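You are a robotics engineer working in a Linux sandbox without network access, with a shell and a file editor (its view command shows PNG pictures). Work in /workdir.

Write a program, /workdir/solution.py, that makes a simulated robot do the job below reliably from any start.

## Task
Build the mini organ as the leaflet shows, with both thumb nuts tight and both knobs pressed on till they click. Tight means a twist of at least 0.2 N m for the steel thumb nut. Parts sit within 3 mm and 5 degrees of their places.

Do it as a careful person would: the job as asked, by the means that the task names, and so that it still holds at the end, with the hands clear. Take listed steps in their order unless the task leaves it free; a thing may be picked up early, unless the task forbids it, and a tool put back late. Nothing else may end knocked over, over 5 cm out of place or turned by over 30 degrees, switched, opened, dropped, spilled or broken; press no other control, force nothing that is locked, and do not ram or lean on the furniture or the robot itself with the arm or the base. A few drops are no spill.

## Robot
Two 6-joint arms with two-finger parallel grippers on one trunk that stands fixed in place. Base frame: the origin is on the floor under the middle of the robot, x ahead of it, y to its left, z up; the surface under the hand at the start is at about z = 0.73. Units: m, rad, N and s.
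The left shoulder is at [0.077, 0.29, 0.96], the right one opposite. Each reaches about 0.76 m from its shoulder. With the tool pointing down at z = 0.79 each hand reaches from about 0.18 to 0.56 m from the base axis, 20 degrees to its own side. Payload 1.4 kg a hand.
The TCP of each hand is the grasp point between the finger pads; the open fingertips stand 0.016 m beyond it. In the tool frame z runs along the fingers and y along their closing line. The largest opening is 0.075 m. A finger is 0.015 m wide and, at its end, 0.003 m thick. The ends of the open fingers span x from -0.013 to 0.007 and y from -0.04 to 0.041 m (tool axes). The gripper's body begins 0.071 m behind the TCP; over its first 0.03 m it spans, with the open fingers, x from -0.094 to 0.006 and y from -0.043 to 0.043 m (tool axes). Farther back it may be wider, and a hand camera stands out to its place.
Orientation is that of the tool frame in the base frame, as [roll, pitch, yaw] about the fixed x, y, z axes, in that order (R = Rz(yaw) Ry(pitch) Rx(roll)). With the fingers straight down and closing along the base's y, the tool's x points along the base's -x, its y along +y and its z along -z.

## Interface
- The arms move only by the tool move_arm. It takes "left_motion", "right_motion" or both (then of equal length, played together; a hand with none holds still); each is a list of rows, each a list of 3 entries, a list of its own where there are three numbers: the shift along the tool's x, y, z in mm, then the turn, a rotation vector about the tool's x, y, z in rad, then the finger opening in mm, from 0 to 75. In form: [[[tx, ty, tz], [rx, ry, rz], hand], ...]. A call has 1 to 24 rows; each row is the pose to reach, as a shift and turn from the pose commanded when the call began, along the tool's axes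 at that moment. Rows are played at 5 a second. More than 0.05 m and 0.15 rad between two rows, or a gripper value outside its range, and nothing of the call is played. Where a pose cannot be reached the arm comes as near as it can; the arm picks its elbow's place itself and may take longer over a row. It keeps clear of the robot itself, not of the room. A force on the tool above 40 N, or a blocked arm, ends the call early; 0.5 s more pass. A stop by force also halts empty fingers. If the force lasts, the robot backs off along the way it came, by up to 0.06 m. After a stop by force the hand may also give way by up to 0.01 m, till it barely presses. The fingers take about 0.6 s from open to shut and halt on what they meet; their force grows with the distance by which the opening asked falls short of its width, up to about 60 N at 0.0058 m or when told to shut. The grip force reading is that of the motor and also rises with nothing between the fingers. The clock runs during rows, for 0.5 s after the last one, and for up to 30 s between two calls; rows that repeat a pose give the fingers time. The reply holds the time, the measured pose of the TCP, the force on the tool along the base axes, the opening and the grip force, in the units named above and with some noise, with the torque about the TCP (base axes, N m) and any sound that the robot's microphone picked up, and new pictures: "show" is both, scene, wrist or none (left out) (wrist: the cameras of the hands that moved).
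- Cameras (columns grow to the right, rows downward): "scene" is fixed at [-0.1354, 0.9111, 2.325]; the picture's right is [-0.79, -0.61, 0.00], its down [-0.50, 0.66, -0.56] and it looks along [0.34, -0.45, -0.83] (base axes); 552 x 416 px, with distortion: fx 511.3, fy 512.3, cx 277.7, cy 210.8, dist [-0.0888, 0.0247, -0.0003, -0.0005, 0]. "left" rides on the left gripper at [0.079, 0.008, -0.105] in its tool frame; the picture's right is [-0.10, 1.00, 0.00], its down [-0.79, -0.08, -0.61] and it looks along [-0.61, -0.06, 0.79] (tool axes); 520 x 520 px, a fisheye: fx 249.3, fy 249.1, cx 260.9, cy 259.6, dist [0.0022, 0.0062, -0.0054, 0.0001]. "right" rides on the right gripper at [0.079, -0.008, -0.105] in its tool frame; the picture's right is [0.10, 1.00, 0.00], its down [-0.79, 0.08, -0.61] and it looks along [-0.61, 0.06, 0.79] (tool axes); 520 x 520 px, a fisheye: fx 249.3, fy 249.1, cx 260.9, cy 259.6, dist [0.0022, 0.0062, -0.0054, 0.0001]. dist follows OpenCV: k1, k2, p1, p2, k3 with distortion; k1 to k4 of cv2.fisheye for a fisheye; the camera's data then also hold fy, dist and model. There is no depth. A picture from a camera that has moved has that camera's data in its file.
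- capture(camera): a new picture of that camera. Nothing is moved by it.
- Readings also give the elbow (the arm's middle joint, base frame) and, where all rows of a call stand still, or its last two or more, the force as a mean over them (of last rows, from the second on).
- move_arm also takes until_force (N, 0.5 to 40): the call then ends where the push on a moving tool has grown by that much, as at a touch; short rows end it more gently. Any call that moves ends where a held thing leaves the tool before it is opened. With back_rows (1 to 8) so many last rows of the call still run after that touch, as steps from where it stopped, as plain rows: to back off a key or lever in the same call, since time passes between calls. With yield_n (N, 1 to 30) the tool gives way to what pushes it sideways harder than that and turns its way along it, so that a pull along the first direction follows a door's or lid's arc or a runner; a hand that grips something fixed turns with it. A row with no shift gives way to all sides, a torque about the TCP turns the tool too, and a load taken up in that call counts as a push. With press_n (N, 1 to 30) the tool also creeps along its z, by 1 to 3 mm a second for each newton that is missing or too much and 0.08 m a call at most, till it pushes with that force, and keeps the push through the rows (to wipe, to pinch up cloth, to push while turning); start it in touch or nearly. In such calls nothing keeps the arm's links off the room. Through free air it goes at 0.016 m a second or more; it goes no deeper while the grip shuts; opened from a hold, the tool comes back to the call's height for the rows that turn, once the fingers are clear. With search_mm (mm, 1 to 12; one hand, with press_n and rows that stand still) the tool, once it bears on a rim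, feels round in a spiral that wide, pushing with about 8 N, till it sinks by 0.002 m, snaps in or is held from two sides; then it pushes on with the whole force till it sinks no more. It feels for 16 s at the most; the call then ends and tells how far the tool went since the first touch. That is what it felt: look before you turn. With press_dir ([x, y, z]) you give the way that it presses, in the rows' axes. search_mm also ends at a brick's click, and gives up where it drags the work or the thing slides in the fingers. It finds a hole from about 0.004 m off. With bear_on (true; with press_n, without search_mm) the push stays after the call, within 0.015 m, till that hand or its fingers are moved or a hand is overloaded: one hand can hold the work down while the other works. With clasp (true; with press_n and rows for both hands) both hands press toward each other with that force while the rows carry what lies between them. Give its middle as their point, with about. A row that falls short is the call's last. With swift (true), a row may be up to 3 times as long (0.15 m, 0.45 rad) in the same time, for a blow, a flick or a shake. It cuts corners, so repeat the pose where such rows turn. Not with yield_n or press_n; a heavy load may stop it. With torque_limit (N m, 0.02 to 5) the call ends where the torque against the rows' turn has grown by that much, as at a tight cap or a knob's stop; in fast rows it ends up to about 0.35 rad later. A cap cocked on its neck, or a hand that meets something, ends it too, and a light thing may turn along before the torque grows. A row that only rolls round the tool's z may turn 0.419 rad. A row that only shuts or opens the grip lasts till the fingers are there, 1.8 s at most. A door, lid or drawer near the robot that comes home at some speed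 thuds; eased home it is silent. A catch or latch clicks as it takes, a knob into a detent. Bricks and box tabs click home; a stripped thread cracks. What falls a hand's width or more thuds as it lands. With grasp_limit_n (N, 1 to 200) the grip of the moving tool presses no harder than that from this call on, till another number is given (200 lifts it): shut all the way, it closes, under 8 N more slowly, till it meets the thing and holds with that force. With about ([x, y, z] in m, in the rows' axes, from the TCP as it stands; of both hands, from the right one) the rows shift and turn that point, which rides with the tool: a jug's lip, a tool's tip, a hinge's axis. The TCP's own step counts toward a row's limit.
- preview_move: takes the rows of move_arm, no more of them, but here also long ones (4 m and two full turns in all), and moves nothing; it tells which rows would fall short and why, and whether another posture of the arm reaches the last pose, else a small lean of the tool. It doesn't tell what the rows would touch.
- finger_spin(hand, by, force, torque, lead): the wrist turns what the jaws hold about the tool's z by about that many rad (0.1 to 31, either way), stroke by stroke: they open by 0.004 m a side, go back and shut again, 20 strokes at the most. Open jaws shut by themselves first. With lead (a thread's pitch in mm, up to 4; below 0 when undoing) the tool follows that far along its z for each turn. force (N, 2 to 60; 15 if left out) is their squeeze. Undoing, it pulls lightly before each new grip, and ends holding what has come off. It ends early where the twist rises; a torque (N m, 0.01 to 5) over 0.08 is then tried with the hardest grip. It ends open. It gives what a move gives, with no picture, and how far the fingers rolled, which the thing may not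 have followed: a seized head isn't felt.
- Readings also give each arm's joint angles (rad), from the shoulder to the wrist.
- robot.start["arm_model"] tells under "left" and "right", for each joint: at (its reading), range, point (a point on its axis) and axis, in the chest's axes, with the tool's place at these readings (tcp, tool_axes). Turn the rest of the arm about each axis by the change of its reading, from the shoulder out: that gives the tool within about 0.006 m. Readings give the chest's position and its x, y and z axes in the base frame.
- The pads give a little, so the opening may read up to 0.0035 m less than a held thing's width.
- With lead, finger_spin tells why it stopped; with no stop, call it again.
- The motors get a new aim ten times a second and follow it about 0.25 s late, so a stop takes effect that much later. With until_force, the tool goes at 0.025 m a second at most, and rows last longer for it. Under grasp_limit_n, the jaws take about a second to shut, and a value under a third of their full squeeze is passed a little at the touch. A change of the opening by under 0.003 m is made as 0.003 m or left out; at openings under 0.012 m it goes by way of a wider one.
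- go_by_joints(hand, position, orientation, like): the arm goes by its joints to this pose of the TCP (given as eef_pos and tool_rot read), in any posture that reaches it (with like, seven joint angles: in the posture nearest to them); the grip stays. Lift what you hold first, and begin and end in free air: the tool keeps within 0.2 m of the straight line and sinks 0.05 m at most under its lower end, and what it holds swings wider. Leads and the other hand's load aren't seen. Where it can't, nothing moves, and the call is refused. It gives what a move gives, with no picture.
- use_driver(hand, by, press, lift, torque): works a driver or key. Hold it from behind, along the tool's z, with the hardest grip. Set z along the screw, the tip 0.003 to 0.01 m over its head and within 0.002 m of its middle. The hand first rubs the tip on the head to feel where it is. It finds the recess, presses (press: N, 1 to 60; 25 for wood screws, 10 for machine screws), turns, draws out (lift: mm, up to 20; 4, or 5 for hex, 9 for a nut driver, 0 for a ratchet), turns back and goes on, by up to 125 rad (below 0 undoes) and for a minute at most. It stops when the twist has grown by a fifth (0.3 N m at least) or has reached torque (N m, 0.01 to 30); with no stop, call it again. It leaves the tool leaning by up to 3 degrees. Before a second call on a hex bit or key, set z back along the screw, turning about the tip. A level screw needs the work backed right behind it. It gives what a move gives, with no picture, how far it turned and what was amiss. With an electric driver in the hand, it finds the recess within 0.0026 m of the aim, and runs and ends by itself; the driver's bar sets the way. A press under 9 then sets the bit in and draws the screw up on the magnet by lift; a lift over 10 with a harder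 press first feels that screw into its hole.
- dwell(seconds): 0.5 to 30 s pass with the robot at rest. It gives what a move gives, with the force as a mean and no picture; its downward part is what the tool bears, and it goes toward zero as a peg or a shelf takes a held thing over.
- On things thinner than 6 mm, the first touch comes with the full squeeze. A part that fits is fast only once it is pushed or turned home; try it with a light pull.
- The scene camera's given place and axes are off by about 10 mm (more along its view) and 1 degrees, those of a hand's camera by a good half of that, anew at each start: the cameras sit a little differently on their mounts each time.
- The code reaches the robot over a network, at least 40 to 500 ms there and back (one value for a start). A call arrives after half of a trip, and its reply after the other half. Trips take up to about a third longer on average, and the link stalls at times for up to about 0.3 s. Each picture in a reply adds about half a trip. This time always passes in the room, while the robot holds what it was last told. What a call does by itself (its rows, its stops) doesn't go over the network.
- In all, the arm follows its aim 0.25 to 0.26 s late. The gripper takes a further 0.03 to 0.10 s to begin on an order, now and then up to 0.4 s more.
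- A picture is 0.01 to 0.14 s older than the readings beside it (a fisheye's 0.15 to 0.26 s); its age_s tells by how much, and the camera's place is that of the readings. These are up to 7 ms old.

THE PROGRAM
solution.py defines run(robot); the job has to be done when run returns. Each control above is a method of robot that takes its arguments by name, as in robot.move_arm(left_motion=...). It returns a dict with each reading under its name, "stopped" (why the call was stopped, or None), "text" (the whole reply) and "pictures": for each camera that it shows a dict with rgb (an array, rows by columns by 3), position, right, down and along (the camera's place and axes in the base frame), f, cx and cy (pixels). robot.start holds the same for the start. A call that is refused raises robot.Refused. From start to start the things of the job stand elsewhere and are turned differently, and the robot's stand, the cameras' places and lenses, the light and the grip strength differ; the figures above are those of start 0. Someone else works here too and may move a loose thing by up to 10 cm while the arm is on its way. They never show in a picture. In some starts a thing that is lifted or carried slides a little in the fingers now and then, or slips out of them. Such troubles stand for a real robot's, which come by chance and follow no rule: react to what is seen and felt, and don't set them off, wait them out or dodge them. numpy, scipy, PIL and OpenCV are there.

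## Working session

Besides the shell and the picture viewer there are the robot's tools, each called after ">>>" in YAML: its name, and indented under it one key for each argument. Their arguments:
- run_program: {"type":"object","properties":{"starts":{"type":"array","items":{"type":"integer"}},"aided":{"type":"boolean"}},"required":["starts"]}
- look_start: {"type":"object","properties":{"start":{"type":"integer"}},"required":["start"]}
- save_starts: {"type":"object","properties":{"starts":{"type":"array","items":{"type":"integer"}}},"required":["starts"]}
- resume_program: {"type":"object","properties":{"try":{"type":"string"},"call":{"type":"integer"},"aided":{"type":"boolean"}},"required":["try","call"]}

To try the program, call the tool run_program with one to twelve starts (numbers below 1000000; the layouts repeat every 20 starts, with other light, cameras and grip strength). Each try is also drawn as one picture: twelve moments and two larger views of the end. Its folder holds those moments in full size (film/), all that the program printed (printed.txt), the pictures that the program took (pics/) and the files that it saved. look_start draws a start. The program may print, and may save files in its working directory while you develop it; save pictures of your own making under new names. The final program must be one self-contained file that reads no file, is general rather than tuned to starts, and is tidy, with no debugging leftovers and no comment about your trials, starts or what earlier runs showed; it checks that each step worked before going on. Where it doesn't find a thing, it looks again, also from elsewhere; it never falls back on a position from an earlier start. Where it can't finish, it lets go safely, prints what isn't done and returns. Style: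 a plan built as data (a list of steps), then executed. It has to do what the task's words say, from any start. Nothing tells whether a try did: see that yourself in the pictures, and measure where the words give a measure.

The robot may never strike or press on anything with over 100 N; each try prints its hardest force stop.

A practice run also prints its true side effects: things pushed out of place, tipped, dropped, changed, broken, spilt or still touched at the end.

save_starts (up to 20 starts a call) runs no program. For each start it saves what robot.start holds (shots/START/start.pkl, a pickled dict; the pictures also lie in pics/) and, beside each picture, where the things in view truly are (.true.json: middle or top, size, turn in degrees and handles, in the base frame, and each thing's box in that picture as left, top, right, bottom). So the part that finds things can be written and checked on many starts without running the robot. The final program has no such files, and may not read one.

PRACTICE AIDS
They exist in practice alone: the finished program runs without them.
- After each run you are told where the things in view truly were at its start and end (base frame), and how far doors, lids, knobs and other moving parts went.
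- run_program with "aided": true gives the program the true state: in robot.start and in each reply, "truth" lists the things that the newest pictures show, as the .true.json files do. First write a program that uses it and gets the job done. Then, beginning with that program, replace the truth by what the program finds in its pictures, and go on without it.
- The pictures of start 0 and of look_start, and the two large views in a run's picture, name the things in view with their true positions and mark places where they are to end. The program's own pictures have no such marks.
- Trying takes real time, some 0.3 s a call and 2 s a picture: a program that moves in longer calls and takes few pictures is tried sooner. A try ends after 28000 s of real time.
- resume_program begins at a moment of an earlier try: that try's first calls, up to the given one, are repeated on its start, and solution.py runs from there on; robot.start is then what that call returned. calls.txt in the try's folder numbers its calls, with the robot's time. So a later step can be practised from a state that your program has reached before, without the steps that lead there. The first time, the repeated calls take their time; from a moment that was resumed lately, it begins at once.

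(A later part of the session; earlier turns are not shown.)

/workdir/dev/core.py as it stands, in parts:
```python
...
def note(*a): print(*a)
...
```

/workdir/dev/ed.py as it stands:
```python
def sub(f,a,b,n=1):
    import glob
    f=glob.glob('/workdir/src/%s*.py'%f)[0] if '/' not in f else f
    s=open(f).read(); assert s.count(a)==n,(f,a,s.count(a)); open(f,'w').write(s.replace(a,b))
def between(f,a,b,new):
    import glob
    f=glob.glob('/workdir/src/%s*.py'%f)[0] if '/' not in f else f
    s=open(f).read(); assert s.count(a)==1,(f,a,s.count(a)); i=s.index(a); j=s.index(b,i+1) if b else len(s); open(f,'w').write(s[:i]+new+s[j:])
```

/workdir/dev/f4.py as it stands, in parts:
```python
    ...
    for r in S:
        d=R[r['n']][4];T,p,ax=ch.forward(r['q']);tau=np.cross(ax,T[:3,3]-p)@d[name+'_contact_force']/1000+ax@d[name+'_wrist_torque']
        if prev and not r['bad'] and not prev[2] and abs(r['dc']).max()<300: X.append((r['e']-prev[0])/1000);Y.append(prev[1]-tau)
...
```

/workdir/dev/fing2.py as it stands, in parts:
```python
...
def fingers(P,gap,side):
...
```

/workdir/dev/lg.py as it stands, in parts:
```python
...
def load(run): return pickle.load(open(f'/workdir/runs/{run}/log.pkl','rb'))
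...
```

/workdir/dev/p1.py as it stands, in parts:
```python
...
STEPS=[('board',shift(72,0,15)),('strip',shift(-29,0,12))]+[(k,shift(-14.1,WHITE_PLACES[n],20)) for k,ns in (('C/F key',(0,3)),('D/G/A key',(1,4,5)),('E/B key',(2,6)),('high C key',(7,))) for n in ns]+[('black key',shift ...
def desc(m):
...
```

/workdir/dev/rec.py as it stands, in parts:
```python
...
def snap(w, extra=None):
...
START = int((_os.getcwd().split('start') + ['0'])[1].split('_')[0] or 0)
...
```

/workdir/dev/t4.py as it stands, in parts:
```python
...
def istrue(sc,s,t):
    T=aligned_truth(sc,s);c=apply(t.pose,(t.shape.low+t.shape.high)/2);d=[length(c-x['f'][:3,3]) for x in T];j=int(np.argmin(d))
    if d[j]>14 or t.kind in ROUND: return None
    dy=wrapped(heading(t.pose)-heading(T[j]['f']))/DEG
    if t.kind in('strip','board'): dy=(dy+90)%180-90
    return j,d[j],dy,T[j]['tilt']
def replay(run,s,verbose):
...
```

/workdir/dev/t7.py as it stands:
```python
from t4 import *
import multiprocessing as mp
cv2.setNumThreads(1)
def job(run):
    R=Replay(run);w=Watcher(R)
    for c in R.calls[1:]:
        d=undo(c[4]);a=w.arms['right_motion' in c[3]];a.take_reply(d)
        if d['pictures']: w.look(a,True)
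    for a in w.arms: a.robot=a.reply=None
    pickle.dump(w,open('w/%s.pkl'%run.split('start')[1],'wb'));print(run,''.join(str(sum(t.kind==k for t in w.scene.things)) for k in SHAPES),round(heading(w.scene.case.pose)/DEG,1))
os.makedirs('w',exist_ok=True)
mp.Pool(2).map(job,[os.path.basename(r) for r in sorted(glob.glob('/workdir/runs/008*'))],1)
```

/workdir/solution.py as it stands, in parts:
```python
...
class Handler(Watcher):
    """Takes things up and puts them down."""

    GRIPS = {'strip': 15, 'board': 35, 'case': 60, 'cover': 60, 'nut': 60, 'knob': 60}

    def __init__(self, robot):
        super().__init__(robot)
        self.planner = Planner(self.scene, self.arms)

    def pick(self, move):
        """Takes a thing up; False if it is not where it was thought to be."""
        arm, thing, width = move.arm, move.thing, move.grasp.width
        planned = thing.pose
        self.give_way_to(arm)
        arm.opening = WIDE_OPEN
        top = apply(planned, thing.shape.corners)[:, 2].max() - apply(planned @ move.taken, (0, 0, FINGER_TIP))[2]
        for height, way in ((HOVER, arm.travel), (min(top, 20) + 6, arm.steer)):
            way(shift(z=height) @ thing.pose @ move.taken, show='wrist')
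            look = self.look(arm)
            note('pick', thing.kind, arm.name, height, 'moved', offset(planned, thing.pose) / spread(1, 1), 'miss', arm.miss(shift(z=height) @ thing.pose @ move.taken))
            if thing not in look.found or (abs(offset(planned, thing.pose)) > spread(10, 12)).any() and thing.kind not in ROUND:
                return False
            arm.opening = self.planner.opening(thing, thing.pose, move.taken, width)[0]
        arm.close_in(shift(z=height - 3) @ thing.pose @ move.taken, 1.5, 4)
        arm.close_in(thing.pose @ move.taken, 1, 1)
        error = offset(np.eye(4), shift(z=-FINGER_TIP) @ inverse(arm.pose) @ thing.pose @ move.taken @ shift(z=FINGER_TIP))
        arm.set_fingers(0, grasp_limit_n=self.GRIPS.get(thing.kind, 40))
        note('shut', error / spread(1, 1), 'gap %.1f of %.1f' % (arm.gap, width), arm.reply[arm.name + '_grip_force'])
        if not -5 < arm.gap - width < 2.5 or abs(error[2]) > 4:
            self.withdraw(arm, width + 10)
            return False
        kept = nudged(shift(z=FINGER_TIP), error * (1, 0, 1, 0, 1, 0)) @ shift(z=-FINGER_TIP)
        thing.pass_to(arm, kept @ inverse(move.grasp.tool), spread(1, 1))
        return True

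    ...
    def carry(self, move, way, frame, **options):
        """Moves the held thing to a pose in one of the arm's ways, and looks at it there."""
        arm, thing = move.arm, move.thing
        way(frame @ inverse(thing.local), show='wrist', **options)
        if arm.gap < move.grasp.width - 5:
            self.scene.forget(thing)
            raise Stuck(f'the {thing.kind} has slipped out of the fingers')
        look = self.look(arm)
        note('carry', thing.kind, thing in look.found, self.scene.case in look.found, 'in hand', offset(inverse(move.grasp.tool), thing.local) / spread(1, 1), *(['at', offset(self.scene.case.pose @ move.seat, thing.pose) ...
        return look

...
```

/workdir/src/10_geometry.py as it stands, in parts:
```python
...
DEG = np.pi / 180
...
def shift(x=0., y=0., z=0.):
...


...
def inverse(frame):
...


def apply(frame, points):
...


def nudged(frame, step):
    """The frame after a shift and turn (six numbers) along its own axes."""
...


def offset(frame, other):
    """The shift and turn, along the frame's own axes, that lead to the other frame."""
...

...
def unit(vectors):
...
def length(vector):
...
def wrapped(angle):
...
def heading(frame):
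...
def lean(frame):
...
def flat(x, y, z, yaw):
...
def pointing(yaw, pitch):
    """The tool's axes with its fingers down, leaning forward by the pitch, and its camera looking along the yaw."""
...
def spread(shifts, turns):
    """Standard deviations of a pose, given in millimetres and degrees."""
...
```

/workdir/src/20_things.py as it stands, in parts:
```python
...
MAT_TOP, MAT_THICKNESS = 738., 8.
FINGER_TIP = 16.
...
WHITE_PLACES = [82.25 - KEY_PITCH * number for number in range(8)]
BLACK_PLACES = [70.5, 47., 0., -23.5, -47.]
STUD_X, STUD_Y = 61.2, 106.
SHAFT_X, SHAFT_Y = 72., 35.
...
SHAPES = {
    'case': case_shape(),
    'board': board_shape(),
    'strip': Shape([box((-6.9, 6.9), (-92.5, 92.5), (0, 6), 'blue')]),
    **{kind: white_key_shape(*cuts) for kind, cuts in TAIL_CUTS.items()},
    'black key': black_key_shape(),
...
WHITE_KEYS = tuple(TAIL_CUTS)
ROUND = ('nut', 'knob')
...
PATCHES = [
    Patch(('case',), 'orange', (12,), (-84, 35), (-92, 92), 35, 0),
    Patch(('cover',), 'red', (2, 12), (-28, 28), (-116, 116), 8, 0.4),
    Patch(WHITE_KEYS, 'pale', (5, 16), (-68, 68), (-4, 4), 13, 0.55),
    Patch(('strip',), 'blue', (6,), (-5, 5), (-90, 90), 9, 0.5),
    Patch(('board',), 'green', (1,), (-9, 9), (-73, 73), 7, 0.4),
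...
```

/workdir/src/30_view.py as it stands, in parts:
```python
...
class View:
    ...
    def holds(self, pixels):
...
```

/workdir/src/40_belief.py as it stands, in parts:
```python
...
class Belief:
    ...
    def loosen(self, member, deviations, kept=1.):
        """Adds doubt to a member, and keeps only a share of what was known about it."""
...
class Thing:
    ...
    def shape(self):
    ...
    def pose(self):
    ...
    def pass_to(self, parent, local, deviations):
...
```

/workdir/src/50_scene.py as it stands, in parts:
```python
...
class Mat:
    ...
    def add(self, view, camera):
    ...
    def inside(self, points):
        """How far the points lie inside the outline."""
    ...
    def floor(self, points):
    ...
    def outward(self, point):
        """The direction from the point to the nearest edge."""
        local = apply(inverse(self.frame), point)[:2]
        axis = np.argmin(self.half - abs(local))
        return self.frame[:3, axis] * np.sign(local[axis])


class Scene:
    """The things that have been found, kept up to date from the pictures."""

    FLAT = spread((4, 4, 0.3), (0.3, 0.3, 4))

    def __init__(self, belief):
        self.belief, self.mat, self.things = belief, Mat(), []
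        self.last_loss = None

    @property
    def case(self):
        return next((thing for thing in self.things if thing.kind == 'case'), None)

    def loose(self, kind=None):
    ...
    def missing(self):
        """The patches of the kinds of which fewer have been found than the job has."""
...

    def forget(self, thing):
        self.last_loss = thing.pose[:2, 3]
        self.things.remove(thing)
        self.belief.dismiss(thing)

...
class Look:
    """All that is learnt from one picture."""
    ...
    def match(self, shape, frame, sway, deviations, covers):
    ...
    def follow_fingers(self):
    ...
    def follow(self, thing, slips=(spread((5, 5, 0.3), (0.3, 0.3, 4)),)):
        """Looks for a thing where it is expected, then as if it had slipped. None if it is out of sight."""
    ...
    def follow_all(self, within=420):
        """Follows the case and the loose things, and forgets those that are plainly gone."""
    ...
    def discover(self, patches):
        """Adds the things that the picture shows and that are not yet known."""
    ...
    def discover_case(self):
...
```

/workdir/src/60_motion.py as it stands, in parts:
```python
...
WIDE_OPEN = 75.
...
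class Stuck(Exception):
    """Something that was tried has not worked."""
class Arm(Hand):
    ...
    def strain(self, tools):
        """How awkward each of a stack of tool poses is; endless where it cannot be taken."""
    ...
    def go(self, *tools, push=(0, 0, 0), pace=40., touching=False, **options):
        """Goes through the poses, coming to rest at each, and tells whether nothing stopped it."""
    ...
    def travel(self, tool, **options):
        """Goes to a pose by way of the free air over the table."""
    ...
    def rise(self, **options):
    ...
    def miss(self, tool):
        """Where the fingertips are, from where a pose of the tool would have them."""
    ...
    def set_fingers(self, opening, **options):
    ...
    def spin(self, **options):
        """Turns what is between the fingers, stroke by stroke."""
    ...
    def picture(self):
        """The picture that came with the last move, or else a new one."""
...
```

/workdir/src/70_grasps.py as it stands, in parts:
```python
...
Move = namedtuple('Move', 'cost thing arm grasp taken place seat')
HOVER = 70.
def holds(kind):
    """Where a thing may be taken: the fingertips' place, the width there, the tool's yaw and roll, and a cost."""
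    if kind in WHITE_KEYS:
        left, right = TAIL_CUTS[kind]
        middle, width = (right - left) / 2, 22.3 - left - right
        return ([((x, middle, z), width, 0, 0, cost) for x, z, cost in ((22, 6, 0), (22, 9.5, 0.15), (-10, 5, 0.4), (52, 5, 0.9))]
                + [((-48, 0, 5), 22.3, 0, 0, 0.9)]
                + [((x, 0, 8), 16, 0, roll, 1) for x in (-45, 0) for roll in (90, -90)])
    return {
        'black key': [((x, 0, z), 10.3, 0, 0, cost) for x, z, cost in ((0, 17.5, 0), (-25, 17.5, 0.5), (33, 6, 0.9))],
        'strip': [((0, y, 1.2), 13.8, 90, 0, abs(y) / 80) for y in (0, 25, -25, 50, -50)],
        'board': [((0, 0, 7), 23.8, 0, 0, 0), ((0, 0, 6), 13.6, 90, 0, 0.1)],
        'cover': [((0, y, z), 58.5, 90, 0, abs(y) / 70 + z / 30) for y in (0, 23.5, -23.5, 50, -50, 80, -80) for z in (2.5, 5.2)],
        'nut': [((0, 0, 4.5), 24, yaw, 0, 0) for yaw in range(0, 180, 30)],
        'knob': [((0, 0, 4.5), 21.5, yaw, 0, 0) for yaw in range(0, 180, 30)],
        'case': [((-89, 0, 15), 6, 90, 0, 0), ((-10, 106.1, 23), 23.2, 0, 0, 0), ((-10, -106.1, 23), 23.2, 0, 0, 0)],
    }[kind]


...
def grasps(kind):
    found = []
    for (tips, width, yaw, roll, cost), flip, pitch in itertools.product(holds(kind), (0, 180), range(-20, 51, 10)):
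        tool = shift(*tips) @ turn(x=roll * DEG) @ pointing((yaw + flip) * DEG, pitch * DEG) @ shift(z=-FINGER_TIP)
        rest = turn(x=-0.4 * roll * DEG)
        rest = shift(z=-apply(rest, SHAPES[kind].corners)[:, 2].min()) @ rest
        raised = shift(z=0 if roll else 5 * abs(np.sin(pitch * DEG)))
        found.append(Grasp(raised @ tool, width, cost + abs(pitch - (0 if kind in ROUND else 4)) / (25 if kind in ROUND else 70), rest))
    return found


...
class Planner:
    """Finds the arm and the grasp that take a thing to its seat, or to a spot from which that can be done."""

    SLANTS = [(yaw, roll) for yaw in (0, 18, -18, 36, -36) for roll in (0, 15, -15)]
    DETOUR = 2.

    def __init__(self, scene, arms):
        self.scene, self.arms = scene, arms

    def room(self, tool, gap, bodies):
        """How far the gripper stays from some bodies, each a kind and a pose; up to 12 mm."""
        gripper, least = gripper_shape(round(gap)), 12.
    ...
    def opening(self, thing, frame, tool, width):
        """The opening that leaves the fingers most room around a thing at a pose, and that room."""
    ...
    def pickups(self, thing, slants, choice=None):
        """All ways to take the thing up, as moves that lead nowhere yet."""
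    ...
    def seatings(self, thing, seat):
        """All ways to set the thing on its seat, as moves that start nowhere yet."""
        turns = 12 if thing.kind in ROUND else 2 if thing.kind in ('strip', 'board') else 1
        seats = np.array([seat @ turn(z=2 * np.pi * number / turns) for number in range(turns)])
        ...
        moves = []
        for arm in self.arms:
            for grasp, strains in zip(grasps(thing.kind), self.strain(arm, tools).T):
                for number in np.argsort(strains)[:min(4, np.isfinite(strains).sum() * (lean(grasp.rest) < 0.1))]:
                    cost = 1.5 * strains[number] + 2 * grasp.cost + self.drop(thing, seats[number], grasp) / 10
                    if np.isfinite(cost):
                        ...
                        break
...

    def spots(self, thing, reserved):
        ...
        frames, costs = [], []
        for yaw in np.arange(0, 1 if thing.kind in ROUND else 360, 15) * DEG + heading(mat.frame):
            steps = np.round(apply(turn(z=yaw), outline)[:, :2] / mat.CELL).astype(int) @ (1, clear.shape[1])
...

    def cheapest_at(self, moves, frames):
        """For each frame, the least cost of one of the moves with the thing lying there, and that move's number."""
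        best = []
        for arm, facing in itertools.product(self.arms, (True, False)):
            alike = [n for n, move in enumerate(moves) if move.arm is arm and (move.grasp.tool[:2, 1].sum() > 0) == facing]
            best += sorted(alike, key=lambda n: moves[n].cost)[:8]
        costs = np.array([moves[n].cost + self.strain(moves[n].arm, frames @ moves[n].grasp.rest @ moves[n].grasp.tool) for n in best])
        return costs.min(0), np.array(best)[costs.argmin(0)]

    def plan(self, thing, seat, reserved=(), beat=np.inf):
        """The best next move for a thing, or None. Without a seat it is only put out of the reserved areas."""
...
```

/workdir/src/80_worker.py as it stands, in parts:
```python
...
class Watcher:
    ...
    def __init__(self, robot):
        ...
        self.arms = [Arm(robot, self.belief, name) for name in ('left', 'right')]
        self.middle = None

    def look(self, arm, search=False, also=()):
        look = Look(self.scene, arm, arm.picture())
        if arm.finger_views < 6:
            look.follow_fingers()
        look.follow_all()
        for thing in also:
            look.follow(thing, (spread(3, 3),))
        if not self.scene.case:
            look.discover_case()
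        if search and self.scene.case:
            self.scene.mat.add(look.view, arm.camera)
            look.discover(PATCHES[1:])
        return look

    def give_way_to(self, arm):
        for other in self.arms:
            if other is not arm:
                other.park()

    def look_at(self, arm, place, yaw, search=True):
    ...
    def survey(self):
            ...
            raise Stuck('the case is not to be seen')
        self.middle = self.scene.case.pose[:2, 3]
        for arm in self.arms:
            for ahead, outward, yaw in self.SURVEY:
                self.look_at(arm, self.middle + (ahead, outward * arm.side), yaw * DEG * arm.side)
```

View /workdir/dev/v/a.png

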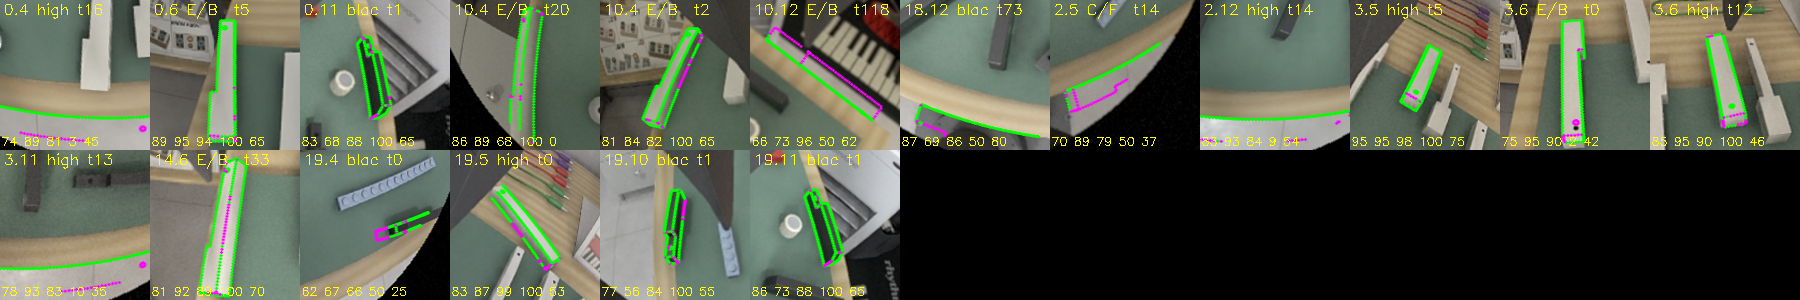

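```bash
cd /workdir/dev; python - <<'EOF'
from ed import *
sub('50','''            return None
        score = match.score - 0.07''','''            return None
        if not on_mat and not self.scene.mat.supports(SHAPES[kind], self.hand.camera @ match.pose):
            return None
        score = match.score - 0.07''')
sub('50','''        return self.frame[:3, axis] * np.sign(local[axis])
''','''        return self.frame[:3, axis] * np.sign(local[axis])

    def supports(self, shape, frame):
        """Whether a thing can lie so: against the mat's edge, or level on the table, which goes on behind the mat."""
        middle = apply(frame, shape.middle)
        if abs(frame[2, :3]).max() < np.cos(4 * DEG):
            return self.inside(apply(frame, shape.corners)).max() > -6
        return self.inside(middle) > -33 or self.outward(middle)[0] > 0.7

    def tour(self):
        """Places to look at, first along the edges at the sides, then along the others, then between them."""
        places = apply(self.frame, list(itertools.product(*(np.linspace(-h, h, 1 + round(h / 85)) for h in self.half - 25), [0])))
        return sorted(places, key=lambda place: (-round(abs(place[1] - self.frame[1, 3]) / (1.7 * self.half.max())),
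                                                 self.inside(place) > 50, place[1] < 0))
''')
sub('50','''    def forget(self, thing):
        self.last_loss = thing.pose[:2, 3]
''','''    def forget(self, thing):
        self.last_loss = thing.pose[:3, 3]
''')
sub('50','''        self.last_loss = None
''','''        self.last_loss = None
        self.empty_spots = []
''')
sub('50',"        self.empty_spots = []\n","")
between('80','    def look(self','    def give_way_to','''    def look(self, arm, search=False, also=()):
        """Learns from a picture. It is searched for all things if asked, and otherwise for those just lost."""
        look, known = Look(self.scene, arm, arm.picture()), len(self.scene.things)
        if arm.finger_views < 6 and arm.gap > WIDE_OPEN - 2:
            look.follow_fingers()
        look.follow_all()
        for thing in also:
            look.follow(thing, (spread(3, 3),))
        if not self.scene.case:
            look.discover_case()
        if search and self.scene.case:
            self.scene.mat.add(look.view, arm.camera)
            look.discover(PATCHES[1:])
        elif len(self.scene.things) < known:
            look.discover(self.scene.missing())
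        return look

''')
sub('80','''                self.look_at(arm, self.middle + (ahead, outward * arm.side), yaw * DEG * arm.side)
''','''                self.look_at(arm, middle + (ahead, outward * arm.side), yaw * DEG * arm.side)
        self.search(self.scene.mat.tour(), lambda: not self.scene.missing())

    def search(self, places, found):
        """Looks at one place after the other till the test is met."""
        for place in places:
            if not found():
                note('search', place, [p.kinds[0] for p in self.scene.missing()])
                self.look_at(self.arms[int(place[1] < 0)], place, 0)

    def around_loss(self):
        """Places near the one where a thing was last lost, each given only once."""
        place, self.scene.last_loss = self.scene.last_loss, None
        return [] if place is None else [place[:2] + step for step in ((0, 0), (60, 90), (-60, 90), (-60, -90), (60, -90))]
''')
sub('80','        self.middle = self.scene','        middle = self.scene')
sub('80','        self.middle = None\n','')
sub('70','''        'case': [((-89, 0, 15), 6, 90, 0, 0), ((-10, 106.1, 23), 23.2, 0, 0, 0), ((-10, -106.1, 23), 23.2, 0, 0, 0)],''',
'''        'case': [((-89, y, 14), 6, 90, 0, 0) for y in (0, 20, -20, 40, -40, 60, -60)]
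        + [((x, y, 22), 23.2, 0, 0, 0.3) for x in (-78, -45, -10) for y in (106.1, -106.1)],''')
sub('70','''((22, 6, 0), (22, 9.5, 0.15), (-10, 5, 0.4), (52, 5, 0.9))]''','''((-12, 4, 0), (-10, 9, 0.15), (22, 5, 0.4), (52, 4, 0.9))]''')
sub('70','''    def plan(self, thing''','''    def reach_cost(self, frames):
        """How hard it is to work straight down on the studs and shafts, with the case at each of the frames."""
        total = 0
        for x, y, pitches in ((STUD_X, STUD_Y, [0]), (SHAFT_X, SHAFT_Y, [0, 5, 10, 15])):
            for side in (1, -1):
                total += np.min([arm.strain(frames @ shift(x, side * y, 85) @ pointing(-0.3 * arm.side, pitch * DEG)) + pitch / 4
                                 for arm in self.arms for pitch in pitches], axis=0).clip(0, 20)
        return total

    def swept(self, frame):
        """The corners of the area that the case crosses on its way to a frame, with a margin."""
        corners = np.array(list(itertools.product((-110, 100), (-134, 134), [0])))
        return np.vstack([apply(self.scene.case.pose, corners), apply(frame, corners)])

    def in_the_way(self, frame):
        hull = ConvexHull(self.swept(frame)[:, :2]).equations
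        return [thing for thing in self.scene.loose()
                if (apply(thing.pose, thing.shape.points)[:, :2] @ hull[:, :2].T + hull[:, 2]).max(1).min() < 0]

    def handy_place(self):
        """Where the case is best worked on, weighing the reach against the trouble of getting it there."""
        case = self.scene.case
        steps = np.array(list(itertools.product(range(-140, 41, 10), range(-130, 131, 10))))
        frames = np.array([shift(*step) @ case.pose for step in steps])
        costs = self.reach_cost(frames) + np.linalg.norm(steps, axis=1) / 100 + steps.any(1)
        costs[[self.scene.mat.inside(apply(frame, case.shape.bounds.corners)).min() < -7 or frame[0, 3] < 335 for frame in frames]] += 99
        return min((cost + 0.8 * len(self.in_the_way(frame)), n, frame)
                   for n, (cost, frame) in enumerate(zip(costs, frames)) if cost < costs.min() + 4)[2]

    def plan_pull(self, frame):
        """The best move that draws the case to a frame, held where the pull does not turn it; or None."""
        case = self.scene.case
        way = unit((inverse(case.pose) @ frame)[:3, 3])
        ahead = [grasp._replace(cost=grasp.cost + abs(np.cross(way, tips)[2]) / 20)
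                 for grasp in grasps('case') for tips in [apply(grasp.tool, (0, 0, FINGER_TIP))] if way @ tips > 70]
        moves = [move._replace(cost=move.cost + self.strain(move.arm, frame @ move.grasp.tool), place=frame)
                 for move in self.pickups(case, self.SLANTS[:1], ahead)]
        return min((move for move in moves if np.isfinite(move.cost)), key=lambda move: move.cost, default=None)

    def plan(self, thing''')
sub('70','''    for (tips, width, yaw, roll, cost), flip, pitch in itertools.product(holds(kind), (0, 180), range(-20, 51, 10)):''','''    for (tips, width, yaw, roll, cost), flip, pitch in itertools.product(holds(kind), (0, 180), (-20, -10, 0, 5, 10, 20, 30, 38, 45)):''')
sub('70','''cost + abs(pitch - (0 if kind in ROUND else 4)) / (25 if kind in ROUND else 70), rest))
    return found''','''cost + abs(pitch - (0 if kind in ROUND else 4)) / (12 if kind in ROUND else 70), rest))
    return found''')
sub('70','''                for number in np.argsort(strains)[:min(4, np.isfinite(strains).sum() * (lean(grasp.rest) < 0.1))]:''','''                fit = lean(grasp.rest) < 0.1 and (thing.kind != 'nut' or lean(grasp.tool) > np.pi - 0.01)
                for number in np.argsort(strains)[:min(4, np.isfinite(strains).sum() * fit)]:''')
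sub('70',"'strip': [((0, y, 1.2)","'strip': [((0, y, 0.8)")
EOF
cd ..; cat > src/85_handling.py <<'EOF'
# ---------------------------------------------------------------- handling things

class Handler(Watcher):
    """Takes things up and puts them down."""

    GRIPS = {'strip': 18, 'board': 40}

    def __init__(self, robot):
        super().__init__(robot)
        self.planner = Planner(self.scene, self.arms)

    def approach(self, move):
        """Brings the open fingers to both sides of a thing; False if it is not as it was thought to be."""
        arm, thing, planned = move.arm, move.thing, move.thing.pose
        self.give_way_to(arm)
        arm.opening = WIDE_OPEN
        top = apply(planned, thing.shape.corners)[:, 2].max() - apply(planned @ move.taken, (0, 0, FINGER_TIP))[2]
        for height, way in ((HOVER, arm.travel), (min(top, 20) + 6, arm.go)):
            way(shift(z=height) @ thing.pose @ move.taken, show='wrist')
            found = thing in self.look(arm).found
            note('pick', thing.kind, found, 'moved', offset(planned, thing.pose) / spread(1, 1), 'miss', arm.miss(shift(z=height) @ thing.pose @ move.taken))
            if not found or (abs(offset(planned, thing.pose)) > spread(10, 12)).any():
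                return False
            if length(arm.miss(shift(z=height) @ thing.pose @ move.taken)) > 0.3 * height + 6:
                raise Stuck(f'the {arm.name} hand does not get to the {thing.kind}')
            arm.opening, room = self.planner.opening(thing, thing.pose, move.taken, move.grasp.width)
            if room < 5 and height == HOVER:
                arm.set_fingers(arm.opening)
        for _ in range(2):
            if abs(arm.miss(shift(z=height) @ thing.pose @ move.taken) @ arm.pose[:3, 1]) > 0.5 * room:
                arm.go(shift(z=height - 2) @ thing.pose @ move.taken)
        arm.go(thing.pose @ move.taken, touching=True)
        return length(arm.miss(thing.pose @ move.taken)) < 4

    def pick(self, move):
        """Takes hold of a thing, and tells whether that worked."""
        arm, thing, width = move.arm, move.thing, move.grasp.width
        if not self.approach(move):
            return False
        arm.set_fingers(0, grasp_limit_n=self.GRIPS.get(thing.kind, 55))
        error = offset(arm.pose @ shift(z=FINGER_TIP), thing.pose @ move.taken @ shift(z=FINGER_TIP))
        note('shut', error / spread(1, 1), 'gap %.1f of %.1f' % (arm.gap, width), arm.reply[arm.name + '_grip_force'])
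        if not -4 < arm.gap - width < 2:
            arm.set_fingers(max(arm.gap, width) + 7)
            arm.rise()
            return False
        slid = nudged(shift(z=FINGER_TIP), error * (1, 0, 1, 0, 1, 0)) @ shift(z=-FINGER_TIP)
        thing.pass_to(arm, slid @ inverse(move.grasp.tool), spread(1, 1))
        return True

    def carry(self, move, way, frame, **options):
        """Moves the held thing to a pose in one of the arm's ways, and looks at it there."""
        arm, thing = move.arm, move.thing
        way(frame @ inverse(self.as_held(move)), show='wrist', **options)
        if arm.gap < move.grasp.width - 5:
            self.scene.forget(thing)
            raise Stuck(f'the {thing.kind} has slipped out of the fingers')
        look = self.look(arm)
        note('carry', 'FT'[thing in look.found] + 'FT'[self.scene.case in look.found], offset(inverse(move.grasp.tool), thing.local) / spread(1, 1), *(['at', offset(self.scene.case.pose @ move.seat, thing.pose) / spread(1, 1)] if move.seat is not None else []))
        return look

    @staticmethod
    def slide(move):
        """How the held thing has shifted and turned between the pads."""
        pads = shift(z=FINGER_TIP - 5)
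        return offset(pads, move.thing.local @ move.grasp.tool @ pads)

    def as_held(self, move):
        """The thing's pose in the hand, without a wide swing, which setting it down undoes."""
        slide, pads = self.slide(move), shift(z=FINGER_TIP - 5)
        if length(slide[3:]) < 10 * DEG:
            return move.thing.local
        return pads @ shift(*slide[:3]) @ inverse(move.grasp.tool @ pads)

    def put(self, move):
        arm, thing, place = move.arm, move.thing, move.place @ move.grasp.rest
        self.carry(move, arm.travel, shift(z=45) @ place)
        arm.go(shift(z=-0.8) @ place @ inverse(self.as_held(move)), touching=True)
        resting = arm.pose @ self.as_held(move)
        thing.pass_to(None, flat(*resting[:2, 3], MAT_TOP, heading(resting)), spread((2, 2, 0.3), (0.3, 0.3, 2)))
        arm.set_fingers(self.planner.opening(thing, place, move.grasp.tool, move.grasp.width)[0])
        arm.rise(show='wrist')
        self.look(arm)

    def pull(self, move):
        """Draws the case over the mat."""
        arm, case = move.arm, move.thing
        goal = move.place @ inverse(case.local)
        arm.go(goal, push=4 * unit((goal - arm.pose)[:3, 3]), pace=12)
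        note('pulled', arm.miss(goal), offset(goal, arm.pose)[3:] / DEG, arm.reply[arm.name + '_contact_force'])
        arm.go(shift(*arm.miss(goal)[:2]) @ goal, touching=True)
        case.pass_to(None, flat(*case.pose[:2, 3], MAT_TOP, heading(case.pose)), spread((5, 5, 0.2), (0.1, 0.1, 4)))
        arm.set_fingers(move.grasp.width + 10)
        arm.rise()
        self.look_at(arm, case.pose[:2, 3] - (40, 0), 0, search=False)
        note('case at', case.pose[:3, 3], heading(case.pose) / DEG)


EOF
cat > src/88_building.py <<'EOF'
# ---------------------------------------------------------------- building

class Builder(Handler):
    """Fits the parts into the case."""

    # How far over its seat a part first meets the pins that guide it, and where these enter it.
    ENTRIES = {'board': (7, [(0, 66, 0), (0, -66, 0)]), 'strip': (3.5, [(0, 85, 0), (0, -85, 0)]),
               **dict.fromkeys(WHITE_KEYS, (21, [(58.1, 0, 0), (-51.9, 0, 0)])), 'black key': (21, [(34.7, 0, 0), (-46, 0, 0)]),
               'cover': (23, [(0, STUD_Y, 0), (0, -STUD_Y, 0)]), 'nut': (10, [(0, 0, 0)]), 'knob': (10, [(0, 0, 0)])}

    def bring_near(self):
        """Clears the way for the case and draws it to where both hands can work on it from above."""
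        place = self.planner.handy_place()
        note('handy', place[:2, 3], 'from', self.scene.case.pose[:2, 3], [t.kind for t in self.planner.in_the_way(place)])
        for _ in range(12):
            if length((place - self.scene.case.pose)[:2, 3]) < 9:
                return
            self.search(self.around_loss(), lambda: not self.scene.missing())
            things = self.planner.in_the_way(place)
            move = self.choose(things, None, [self.planner.swept(place)]) if things else self.planner.plan_pull(place)
            if not move:
                raise Stuck('the case cannot be drawn nearer')
            if self.pick(move):
                (self.put if things else self.pull)(move)

    def choose(self, things, seat, reserved=()):
        move = None
        for thing in things:
            move = self.planner.plan(thing, seat, reserved, move.cost if move else np.inf) or move
        note('PLAN', move and (move.thing.kind, move.thing.pose[:2, 3].round().tolist(), move.arm.name, 'cost %.1f' % move.cost, apply(move.grasp.tool, (0, 0, 16)).round().tolist(), 'pitch %.0f' % (lean(move.grasp.tool) / -DEG + 180), move.place is not None and move.place[:2, 3].round().tolist()))
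        return move

    def fetch(self, kind, seat):
        """Takes up a thing of a kind so that it can be seated, and tells how."""
        for _ in range(8):
            self.search(self.around_loss(), lambda: not self.scene.missing())
            self.search(self.scene.mat.tour(), lambda: self.scene.loose(kind))
            move = self.choose(self.scene.loose(kind), seat)
            if not move:
                raise Stuck(f'no {kind} can be reached')
            origin = move.thing.pose
            if self.pick(move):
                if move.place is None:
                    return move._replace(place=origin)
                self.put(move)
        raise Stuck(f'the {kind} could not be taken up')

    def over_seat(self, move, height):
        return self.scene.case.pose @ shift(z=height) @ move.seat

    def misfit(self, move):
        """Where the thing's holes are, from their places on the seat."""
        holes = self.ENTRIES[move.thing.kind][1]
        return apply(inverse(self.over_seat(move, 0)) @ move.thing.pose, holes) - holes

    def line_up(self, move):
        """Brings the held thing just over its pins, or puts it back if it has slid too far in the fingers."""
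        arm, entry = move.arm, self.ENTRIES[move.thing.kind][0]
        self.carry(move, arm.travel, self.over_seat(move, entry + 28))
        if (abs(self.slide(move)) > spread((12, 5, 6), 10)).any():
            self.put(move)
            raise Stuck(f'the {move.thing.kind} has slid in the fingers')
        for height in (4, 3, 2.5, 2):
            self.carry(move, arm.go, self.over_seat(move, entry + height))
            if abs(self.misfit(move)[:, :2]).max() < 1.1:
                break

    def lower(self, move, heights):
        for height in heights:
            self.carry(move, move.arm.go, self.over_seat(move, height), touching=True)
            if self.misfit(move)[:, 2].max() > max(height, 0) + 3.2:
                return False
        return True

    def let_go(self, move):
        arm, thing = move.arm, move.thing
        thing.pass_to(self.scene.case, move.seat, spread(1, 1))
        arm.set_fingers(move.grasp.width + 4)
        arm.rise(show='wrist')
        look = self.look(arm, also=[thing])
        note('SEATED', thing.kind, thing in look.found, offset(move.seat, thing.local) / spread(1, 1))

    def insert(self, kind, seat):
        move = self.fetch(kind, seat)
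        entry, drop = self.ENTRIES[kind][0], self.planner.drop(move.thing, move.seat, move.grasp)
        for _ in range(4):
            self.line_up(move)
            if self.lower(move, [entry - 7] * (entry > 15) + [drop - 1]):
                break
        self.let_go(move)


EOF
cd dev; cat > x2.py <<'EOF'
KEYS=[(k,shift(-14.1,WHITE_PLACES[n],20)) for k,ns in (('C/F key',(0,3)),('D/G/A key',(1,4,5)),('E/B key',(2,6)),('high C key',(7,))) for n in ns]+[('black key',shift(9.3,y,20)) for y in BLACK_PLACES]
def state(w,move,tag):
    a=move.arm;note(tag,'tool over seat',offset(w.over_seat(move,0)@move.grasp.tool,a.pose)/spread(1,1),'F',a.reply[a.name+'_contact_force'],'M',a.reply[a.name+'_wrist_torque'],'gap %.1f'%a.gap)
def nut(w,kind,seat):
    move=w.fetch(kind,seat);a=move.arm;t=move.thing;w.line_up(move)
    for h in (8,5): w.carry(move,a.go,w.over_seat(move,h),touching=True);state(w,move,'down')
    snap(w,move)
    t.pass_to(w.scene.case,inverse(w.scene.case.pose)@t.pose,spread(1,1))
    for by in (6.3,31,31):
        a.spin(by=by,force=20,torque=0.3,lead=1.);note('SPIN',a.reply['text'].split('t: ')[0][:400]);state(w,move,'spun')
        stop=a.reply['stopped'];w.belief.loosen(t,spread(2,1));k=w.look(a,also=[t]);note('nut',t in k.found,w.misfit(move))
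        if stop and by>7: break
    w.let_go(move)
def knob(w,kind,seat):
    move=w.fetch(kind,seat);a=move.arm;t=move.thing;w.line_up(move)
    for h in (5,0): w.carry(move,a.go,w.over_seat(move,h),touching=True);state(w,move,'down')
    snap(w,move)
    for f in (8,16,26): w.carry(move,a.go,w.over_seat(move,0),push=(0,0,-f));state(w,move,'push')
    w.carry(move,a.go,w.over_seat(move,0),touching=True)
    w.let_go(move)
def experiment(r):
    w = Builder(r); w.survey(); snap(w);w.bring_near();snap(w)
    B=('board',shift(72,0,16.2));S=('strip',shift(-29,0,12));C=('cover',shift(61.2,0,42.8));N=[('nut',shift(61.2,s*106,54.8)) for s in(1,-1)];K=[('knob',shift(72,s*35,56)) for s in (1,-1)]
    steps={1:[B,C]+N[:1],14:[B,C]+K[1:],12:[B,C]+N[:1],0:[B,C]+K[:1],8:[C]+N[:1],4:[B]+K,11:[S]+KEYS[:4],2:[C],3:KEYS[:2]+KEYS[5:8],19:KEYS[7:8]+KEYS[8:10],18:KEYS[5:8]}[START%20]
    for k,s in steps:
        for _ in range(2):
            if r.t>520: return
            try: {'nut':nut,'knob':knob}.get(k,Builder.insert)(w,k,s);break
            except Stuck as e: note('STUCK',e)
        snap(w)
EOF
cat > p2.py <<'EOF'
from p1 import *
def job(s):
    w=pickle.load(open('w/%d.pkl'%s,'rb'));sc=w.scene;p=Planner(sc,w.arms);t0=time.time();pl=p.handy_place()
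    out='%d case %s -> %s (%.1f):'%(s,sc.case.pose[:2,3].round(),pl[:2,3].round(),p.reach_cost(pl[None])[0])
    for t in p.in_the_way(pl):
        m=p.plan(t,None,[p.swept(pl)]);out+=' %s %s'%(t.kind,m and desc(m))
        if m: t.local=m.place
    m=p.plan_pull(pl);out+=' pull %s'%(m and desc(m));sc.case.local=pl;n=0;tot=0
    for kind,seat in STEPS:
        o=' | '+kind[:3];worst=0
        for _ in range(4):
            best=None
            for t in sc.loose(kind): best=p.plan(t,seat,beat=best.cost if best else np.inf) or best
            if not best: worst=99;o+=' NONE(%s,%d)'%([t.pose[:2,3].round().tolist() for t in sc.loose(kind)],len(p.seatings(sc.loose(kind)[0],seat)) if sc.loose(kind) else 0);break
            o+=' '+desc(best);n+=1;worst=max(worst,best.cost-2*(best.place is not None)+9*(_>1))
            if best.place is None: best.thing.parent=sc.case;best.thing.local=best.seat;break
            best.thing.local=best.place
        if worst>2.5: out+=o
    return out+' moves %d %.0fs'%(n,time.time()-t0)
if __name__=='__main__':
    import multiprocessing as mp
    for o in mp.Pool(2).imap(job,[int(s) for s in sys.argv[1:]]): print(o,flush=True)
EOF
python t7.py | tr '\n' ';'; python p2.py 0 1 2 3 8 10 11 12 14 15 18 19
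```

```text
008_start1 11123215122 -0.4;008_start10 11123125122 -0.6;008_start12 11123215122 -0.7;008_start15 11123215122 -0.2;008_start2 11123215122 -0.8;008_start3 11123215122 0.1;008_start0 11123216122 0.8;008_start11 11123215122 0.2;008_start14 11123215122 0.1;008_start18 11122215122 0.6;008_start19 11123215112 -0.6;008_start8 11123215121 0.2;0 case [492.  27.] -> [362.  17.] (0.1): strip l>(3.9 p5 x0 y0) black key l>(3.7 p29 x0 y0) black key r>(2.5 p5 x0 y0) pull l>(1.5 p0 x-89 y0) | E/B NONE([[334.0, 304.0], [578.0, 471.0]],0) | hig NONE([[537.0, 397.0]],0) | nut l>(4.9 p-9 x0 y0) r>(3.9 p20 x0 y0) r(0.0 p0 x0 y0) moves 21 13s
1 case [390.  71.] -> [370.  61.] (0.0): pull l>(1.5 p0 x-89 y-40) | C/F l(2.7 p5 x-10 y2) | E/B NONE([[266.0, 366.0], [515.0, 477.0]],0) | hig NONE([[398.0, 415.0]],0) | nut l>(5.4 p-19 x0 y0) l(0.0 p0 x0 y0) | kno l>(6.4 p-19 x0 y0) l(0.0 p0 x0 y0) moves 25 21s
2 case [535.  14.] -> [405. -16.] (5.3): strip r>(3.9 p5 x0 y0) pull l>(1.7 p9 x-89 y-20) | E/B NONE([[418.0, 308.0], [589.0, 419.0]],0) | hig NONE([[588.0, 362.0]],0) | cov NONE([[607.0, -273.0]],130) | nut l>(14.3 p0 x0 y0) l>(14.3 p0 x0 y0) l>(14.3 p0 x0 y0) l>(14.3 p0 x0 y0) | kno l(3.1 p-9 x0 y0) moves 20 11s
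3 case [533. -25.] -> [403. -15.] (2.1): strip l>(2.7 p5 x0 y0) pull r>(1.6 p0 x-89 y0) | E/B NONE([[400.0, 273.0], [625.0, 386.0]],0) | hig NONE([[686.0, 315.0]],0) | cov r>(7.0 p-9 x0 y0) r(0.6 p5 x0 y0) | nut l>(4.5 p0 x0 y0) r(0.5 p0 x0 y0) moves 21 19s
8 case [386.  74.] -> [386.  74.] (1.2): pull l>(0.3 p5 x-45 y-106) | E/B NONE([[259.0, 366.0], [432.0, 486.0]],0) | hig NONE([[435.0, 423.0]],0) | bla r(5.7 p20 x-25 y0) | nut l>(6.3 p-19 x0 y0) r(0.0 p0 x0 y0) | kno NONE([],0) moves 21 16s
10 case [485. -31.] -> [365. -11.] (0.1): strip l>(3.6 p9 x0 y0) board r>(2.6 p5 x0 y0) knob r>(2.6 p0 x0 y0) pull l>(1.6 p0 x-89 y20) | E/B NONE([[344.0, 420.0]],0) | hig NONE([[538.0, 318.0], [516.0, 409.0]],0) | nut l>(4.5 p0 x0 y0) r(1.1 p0 x0 y0) moves 20 13s
11 case [385. 126.] -> [385. 156.] (0.3): pull l>(0.8 p5 x-10 y106) | E/B NONE([[258.0, 420.0], [434.0, 533.0]],0) | hig NONE([[434.0, 476.0]],0) | kno l>(6.4 p-19 x0 y0) l(0.0 p0 x0 y0) moves 24 18s
12 case [384.  18.] -> [354.   8.] (0.0): pull r>(1.7 p0 x-89 y-40) | E/B NONE([[236.0, 322.0], [440.0, 437.0]],0) | hig NONE([[491.0, 358.0]],0) | nut NONE([[334.0, 463.0]],24) | kno l>(5.7 p-19 x0 y0) l(0.0 p0 x0 y0) moves 21 17s
14 case [388. -24.] -> [388. -24.] (1.6): pull r>(0.3 p5 x-10 y-106) | E/B NONE([[282.0, 291.0], [463.0, 420.0]],0) | hig NONE([[500.0, 338.0]],0) | kno l>(6.4 p-19 x0 y0) r(0.5 p0 x0 y0) moves 21 14s
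15 case [535.  72.] -> [405. 152.] (0.8): strip r>(4.2 p9 x0 y0) black key r>(3.0 p9 x0 y0) nut l>(2.5 p0 x0 y0) C/F key None D/G/A key None pull l>(1.5 p0 x-89 y60) | C/F NONE([[410.0, 253.0]],48) | hig NONE([[573.0, 408.0]],0) | cov NONE([[619.0, -250.0]],151) moves 20 19s
18 case [536.  77.] -> [406. 167.] (0.3): D/G/A key l>(4.0 p20 x-12 y0) strip r>(3.9 p9 x0 y0) C/F key None pull l>(1.4 p0 x-89 y60) | C/F NONE([[408.0, 257.0]],47) | D/G NONE([],0) | hig NONE([[582.0, 428.0]],0) | cov NONE([[615.0, -208.0]],143) moves 20 21s
19 case [491.  28.] -> [381.  18.] (0.1): strip r>(3.8 p5 x0 y0) black key r>(2.6 p5 x0 y0) pull l>(1.7 p0 x-89 y0) | E/B NONE([[366.0, 335.0], [624.0, 434.0]],0) | hig NONE([[680.0, 329.0]],0) | nut NONE([],0) moves 20 22s
```

```bash
cd /workdir/dev; python - <<'EOF'
from ed import *
sub('70','(-10, 9, 0.15)','(-10, 9.5, 0.15)')
sub('70','for yaw in (0, 18, -18, 36, -36) for','for yaw in (0, 18, -18, 36, -36, 54, -54) for')
sub('70','''np.arange(0, 1 if thing.kind in ROUND else 360, 15)''','''np.arange(0, 360, 30 if thing.kind in ROUND else 15)''')
between('70','        best = []\n        for arm, facing','        costs = np.array([moves[n]','''        unlike = {(move.arm, *move.grasp.tool[2 if move.thing.kind in ROUND else slice(3), :3].round(2).flat, round(move.grasp.tool[1, 3] / 120)): n
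                  for n, move in sorted(enumerate(moves), key=lambda item: -item[1].cost)}
        best = list(unlike.values())
''')
sub('70','''pointing(-0.3 * arm.side, pitch * DEG)) + pitch / 4
''','''pointing(-0.3 * arm.side, pitch * DEG)) + pitch * toll
''')
sub('70','''for x, y, pitches in ((STUD_X, STUD_Y, [0]), (SHAFT_X, SHAFT_Y, [0, 5, 10, 15])):''','''for x, y, toll in ((STUD_X, STUD_Y, 1), (SHAFT_X, SHAFT_Y, 0.12)):''')
sub('70','for pitch in pitches], axis=0)','for pitch in (0, 5, 10, 20)], axis=0)')
sub('70','''                fit = lean(grasp.rest) < 0.1 and (thing.kind != 'nut' or lean(grasp.tool) > np.pi - 0.01)
''','''                wobble = (thing.kind == 'nut') * (180 - lean(grasp.tool) / DEG)
                fit = lean(grasp.rest) < 0.1 and wobble < 6
''')
sub('70','''2 * grasp.cost + self.drop''','''2 * grasp.cost + wobble + self.drop''')
between('70','    def swept(self','    def handy_place','''    @staticmethod
    def swept(thing, frame):
        """The corners of the area that a thing crosses as it slides to a frame, with a margin."""
        corners = thing.shape.bounds.corners + 15 * np.sign(thing.shape.bounds.corners)
        return np.vstack([apply(thing.pose, corners), apply(frame, corners)])

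    def in_the_way(self, thing, frame):
        hull = ConvexHull(self.swept(thing, frame)[:, :2]).equations
        return [other for other in self.scene.things if other is not thing and not other.parent
                and (apply(other.pose, other.shape.points)[:, :2] @ hull[:, :2].T + hull[:, 2]).max(1).min() < 0]

''')
sub('70','''(cost + 0.8 * len(self.in_the_way(frame)), n, frame)''','''(cost + sum(0.7 + (other.kind in WHITE_KEYS) for other in self.in_the_way(case, frame)), n, frame)''')
sub('70','''    def plan(self, thing''','''    def plan_rake(self, thing):
        """The best move that draws a far thing nearer with both fingertips behind it, or None."""
        middle, moves = apply(thing.pose, thing.shape.middle), []
        across = wrapped(2 * heading(thing.pose) + np.pi * thing.kind.endswith('key')) / 2
        behind = flat(*middle[:2], self.scene.mat.floor(middle) + 6, across)
        behind = behind @ shift(apply(inverse(behind) @ thing.pose, thing.shape.corners)[:, 0].max() + 20)
        for step in itertools.product(range(-200, -20, 25), (0, 25, -25, 50, -50)):
            place = shift(*step) @ thing.pose
            others = self.in_the_way(thing, place)
            if self.scene.case not in others and self.scene.mat.inside(apply(place, thing.shape.corners)).min() > 0:
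                for arm, pitch in itertools.product(self.arms, (10, 20, 30, 38)):
                    tool = behind @ pointing(0, pitch * DEG) @ shift(z=-FINGER_TIP)
                    cost = arm.strain([tool, shift(*step) @ tool]).sum() + len(others) + abs(step[1] / step[0]) * 4 + pitch / 50
                    cost += abs(length((place[:3, 3] - arm.chain.points[0])[:2]) - 400) / 15
                    if np.isfinite(cost) and self.room(tool, WIDE_OPEN, self.others(None)) > 1:
                        moves.append(Move(cost, thing, arm, None, inverse(thing.pose) @ tool, place, None))
        return min(moves, key=lambda move: move.cost, default=None)

    def plan(self, thing''')
sub('85','''    def pull(self, move):''','''    def rake(self, move):
        arm, thing = move.arm, move.thing
        self.give_way_to(arm)
        arm.opening = WIDE_OPEN
        arm.travel(shift(z=HOVER) @ thing.pose @ move.taken, show='wrist')
        if thing in self.look(arm).found:
            step = (move.place - thing.pose)[:2, 3]
            arm.go(thing.pose @ move.taken, touching=True)
            arm.go(shift(*step + 12 * unit(step)) @ thing.pose @ move.taken, pace=15, touching=True)
            thing.pass_to(None, move.place, spread((6, 6, 0.3), (0.3, 0.3, 5)))
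            arm.go(shift(*-6 * unit(step), 25) @ arm.pose)
            self.look_at(arm, move.place[:2, 3], 0)

    def pull(self, move):''')
between('88','    def bring_near','    def choose','''    def clear_way(self, thing, place):
        """Puts aside all that lies between a thing and a place."""
        for _ in range(12):
            self.search(self.around_loss(), lambda: not self.scene.missing())
            others = self.planner.in_the_way(thing, place)
            if not others:
                return
            move = self.choose(others, None, [self.planner.swept(thing, place)])
            if not move:
                break
            if self.pick(move):
                self.put(move)
        raise Stuck(f'the way for the {thing.kind} cannot be cleared')

    def bring_near(self):
        """Draws the case to where both hands can work on it from above."""
        place = self.planner.handy_place()
        note('handy', place[:2, 3], 'from', self.scene.case.pose[:2, 3])
        for _ in range(3):
            if length((place - self.scene.case.pose)[:2, 3]) > 9:
                self.clear_way(self.scene.case, place)
                move = self.planner.plan_pull(place)
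                if move and self.pick(move):
                    self.pull(move)

    def get_at(self, thing, looked):
        """Looks closely at a thing that cannot be taken or, if that has been done, rakes it nearer."""
        if not looked:
            thing.best_view = 0.
            return self.look_at(self.arms[int(thing.pose[1, 3] < 0)], thing.pose[:2, 3], 0)
        move = self.planner.plan_rake(thing)
        if not move:
            raise Stuck(f'the {thing.kind} cannot be reached')
        note('RAKE', move.place[:2, 3])
        self.clear_way(thing, move.place)
        self.rake(move)

''')
between('88','        for _ in range(8):\n            self.search(self.around','            origin =','''        looked = False
        for _ in range(8):
            self.search(self.around_loss(), lambda: not self.scene.missing())
            self.search(self.scene.mat.tour(), lambda: self.scene.loose(kind))
            if not self.scene.loose(kind):
                raise Stuck(f'no {kind} is to be seen')
            move = self.choose(self.scene.loose(kind), seat)
            if not move:
                self.get_at(self.scene.loose(kind)[0], looked)
                looked = True
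                continue
''')
sub('/workdir/dev/p2.py','in_the_way(pl)','in_the_way(sc.case,pl)')
sub('/workdir/dev/p2.py','swept(pl)','swept(sc.case,pl)')
sub('/workdir/dev/p2.py','''            if not best: worst''','''            if not best and sc.loose(kind) and _==0 and (m:=p.plan_rake(sc.loose(kind)[0])):
                o+=' RAKE %s->%s %s'%(m.thing.pose[:2,3].round(),m.place[:2,3].round(),[t.kind for t in p.in_the_way(m.thing,m.place)]);m.thing.local=m.place;worst=9;continue
            if not best: worst''')
EOF
python p2.py 0 1 2 3 8 10 11 12 14 15 18 19
```

```text
0 case [492.  27.] -> [362.  17.] (0.1): strip l>(3.9 p5 x0 y0) black key l>(3.7 p29 x0 y0) black key r>(2.5 p5 x0 y0) pull l>(1.5 p0 x-89 y0) | nut l>(4.5 p20 x0 y0) r(0.0 p0 x0 y0) moves 23 16s
1 case [390.  71.] -> [370.  61.] (0.0): pull l>(1.5 p0 x-89 y-40) | C/F l(2.7 p5 x-10 y2) | nut l>(5.4 p-19 x0 y0) l(0.0 p0 x0 y0) | kno l>(6.4 p-19 x0 y0) l(0.0 p0 x0 y0) moves 28 25s
2 case [535.  14.] -> [405. -16.] (2.7): strip r>(3.9 p5 x0 y0) pull l>(1.7 p9 x-89 y-20) | hig l>(4.5 p20 x-12 y0) l(2.3 p9 x-10 y0) | cov RAKE [ 607. -273.]->[ 457. -273.] ['knob'] r(1.2 p20 x0 y0) | nut l>(6.0 p-19 x0 y0) r(0.0 p0 x0 y0) | kno l(3.1 p-9 x0 y0) moves 23 14s
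3 case [533. -25.] -> [403. -35.] (1.2): strip l>(2.7 p5 x0 y0) pull r>(1.6 p0 x-89 y0) | hig l>(5.6 p45 x-12 y0) r(1.5 p9 x-10 y0) | cov r>(7.0 p-9 x0 y0) r(0.6 p5 x0 y0) moves 25 24s
8 case [386.  74.] -> [386.  74.] (0.6): pull l>(0.3 p5 x-45 y-106) | bla r(5.7 p20 x-25 y0) | nut l>(5.6 p-19 x0 y0) r(0.0 p0 x0 y0) | kno NONE([],0) moves 24 17s
10 case [485. -31.] -> [365. -11.] (0.1): strip l>(3.6 p9 x0 y0) board r>(2.6 p5 x0 y0) knob r>(2.6 p0 x0 y0) pull l>(1.6 p0 x-89 y20) | E/B NONE([],0) | nut l>(4.5 p0 x0 y0) r(1.1 p0 x0 y0) moves 21 13s
11 case [385. 126.] -> [385. 156.] (0.3): pull l>(0.8 p5 x-10 y106) | kno l>(6.2 p-19 x0 y0) l(0.0 p0 x0 y0) moves 26 24s
12 case [384.  18.] -> [384.  18.] (1.1): pull l>(0.3 p5 x-45 y106) | nut NONE([[334.0, 463.0]],24) | kno l>(5.7 p-19 x0 y0) l(0.0 p0 x0 y0) moves 27 23s
14 case [388. -24.] -> [388. -24.] (1.0): pull r>(0.3 p5 x-10 y-106) | kno l>(5.8 p-19 x0 y0) r(0.0 p0 x0 y0) moves 24 16s
15 case [535.  72.] -> [405.  12.] (1.9): strip r>(4.3 p9 x0 y0) board r>(2.9 p5 x0 y0) black key l>(3.0 p5 x0 y0) pull l>(1.3 p0 x-89 y-40) | cov RAKE [ 619. -250.]->[ 569. -225.] [] r(1.7 p20 x0 y0) moves 21 13s
18 case [536.  77.] -> [406.  47.] (2.2): strip r>(3.9 p9 x0 y0) black key r>(3.2 p5 x0 y0) pull l>(1.3 p0 x-89 y-20) | D/G NONE([],0) | cov RAKE [ 615. -208.]->[ 440. -208.] ['knob'] r(1.5 p20 x0 y0) moves 23 19s
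19 case [491.  28.] -> [381.  18.] (0.1): strip r>(3.8 p5 x0 y0) black key r>(2.6 p5 x0 y0) pull l>(1.7 p0 x-89 y0) | hig l>(5.1 p-19 x-10 y0) l(1.2 p5 x-10 y0) | nut NONE([],0) moves 24 25s
```

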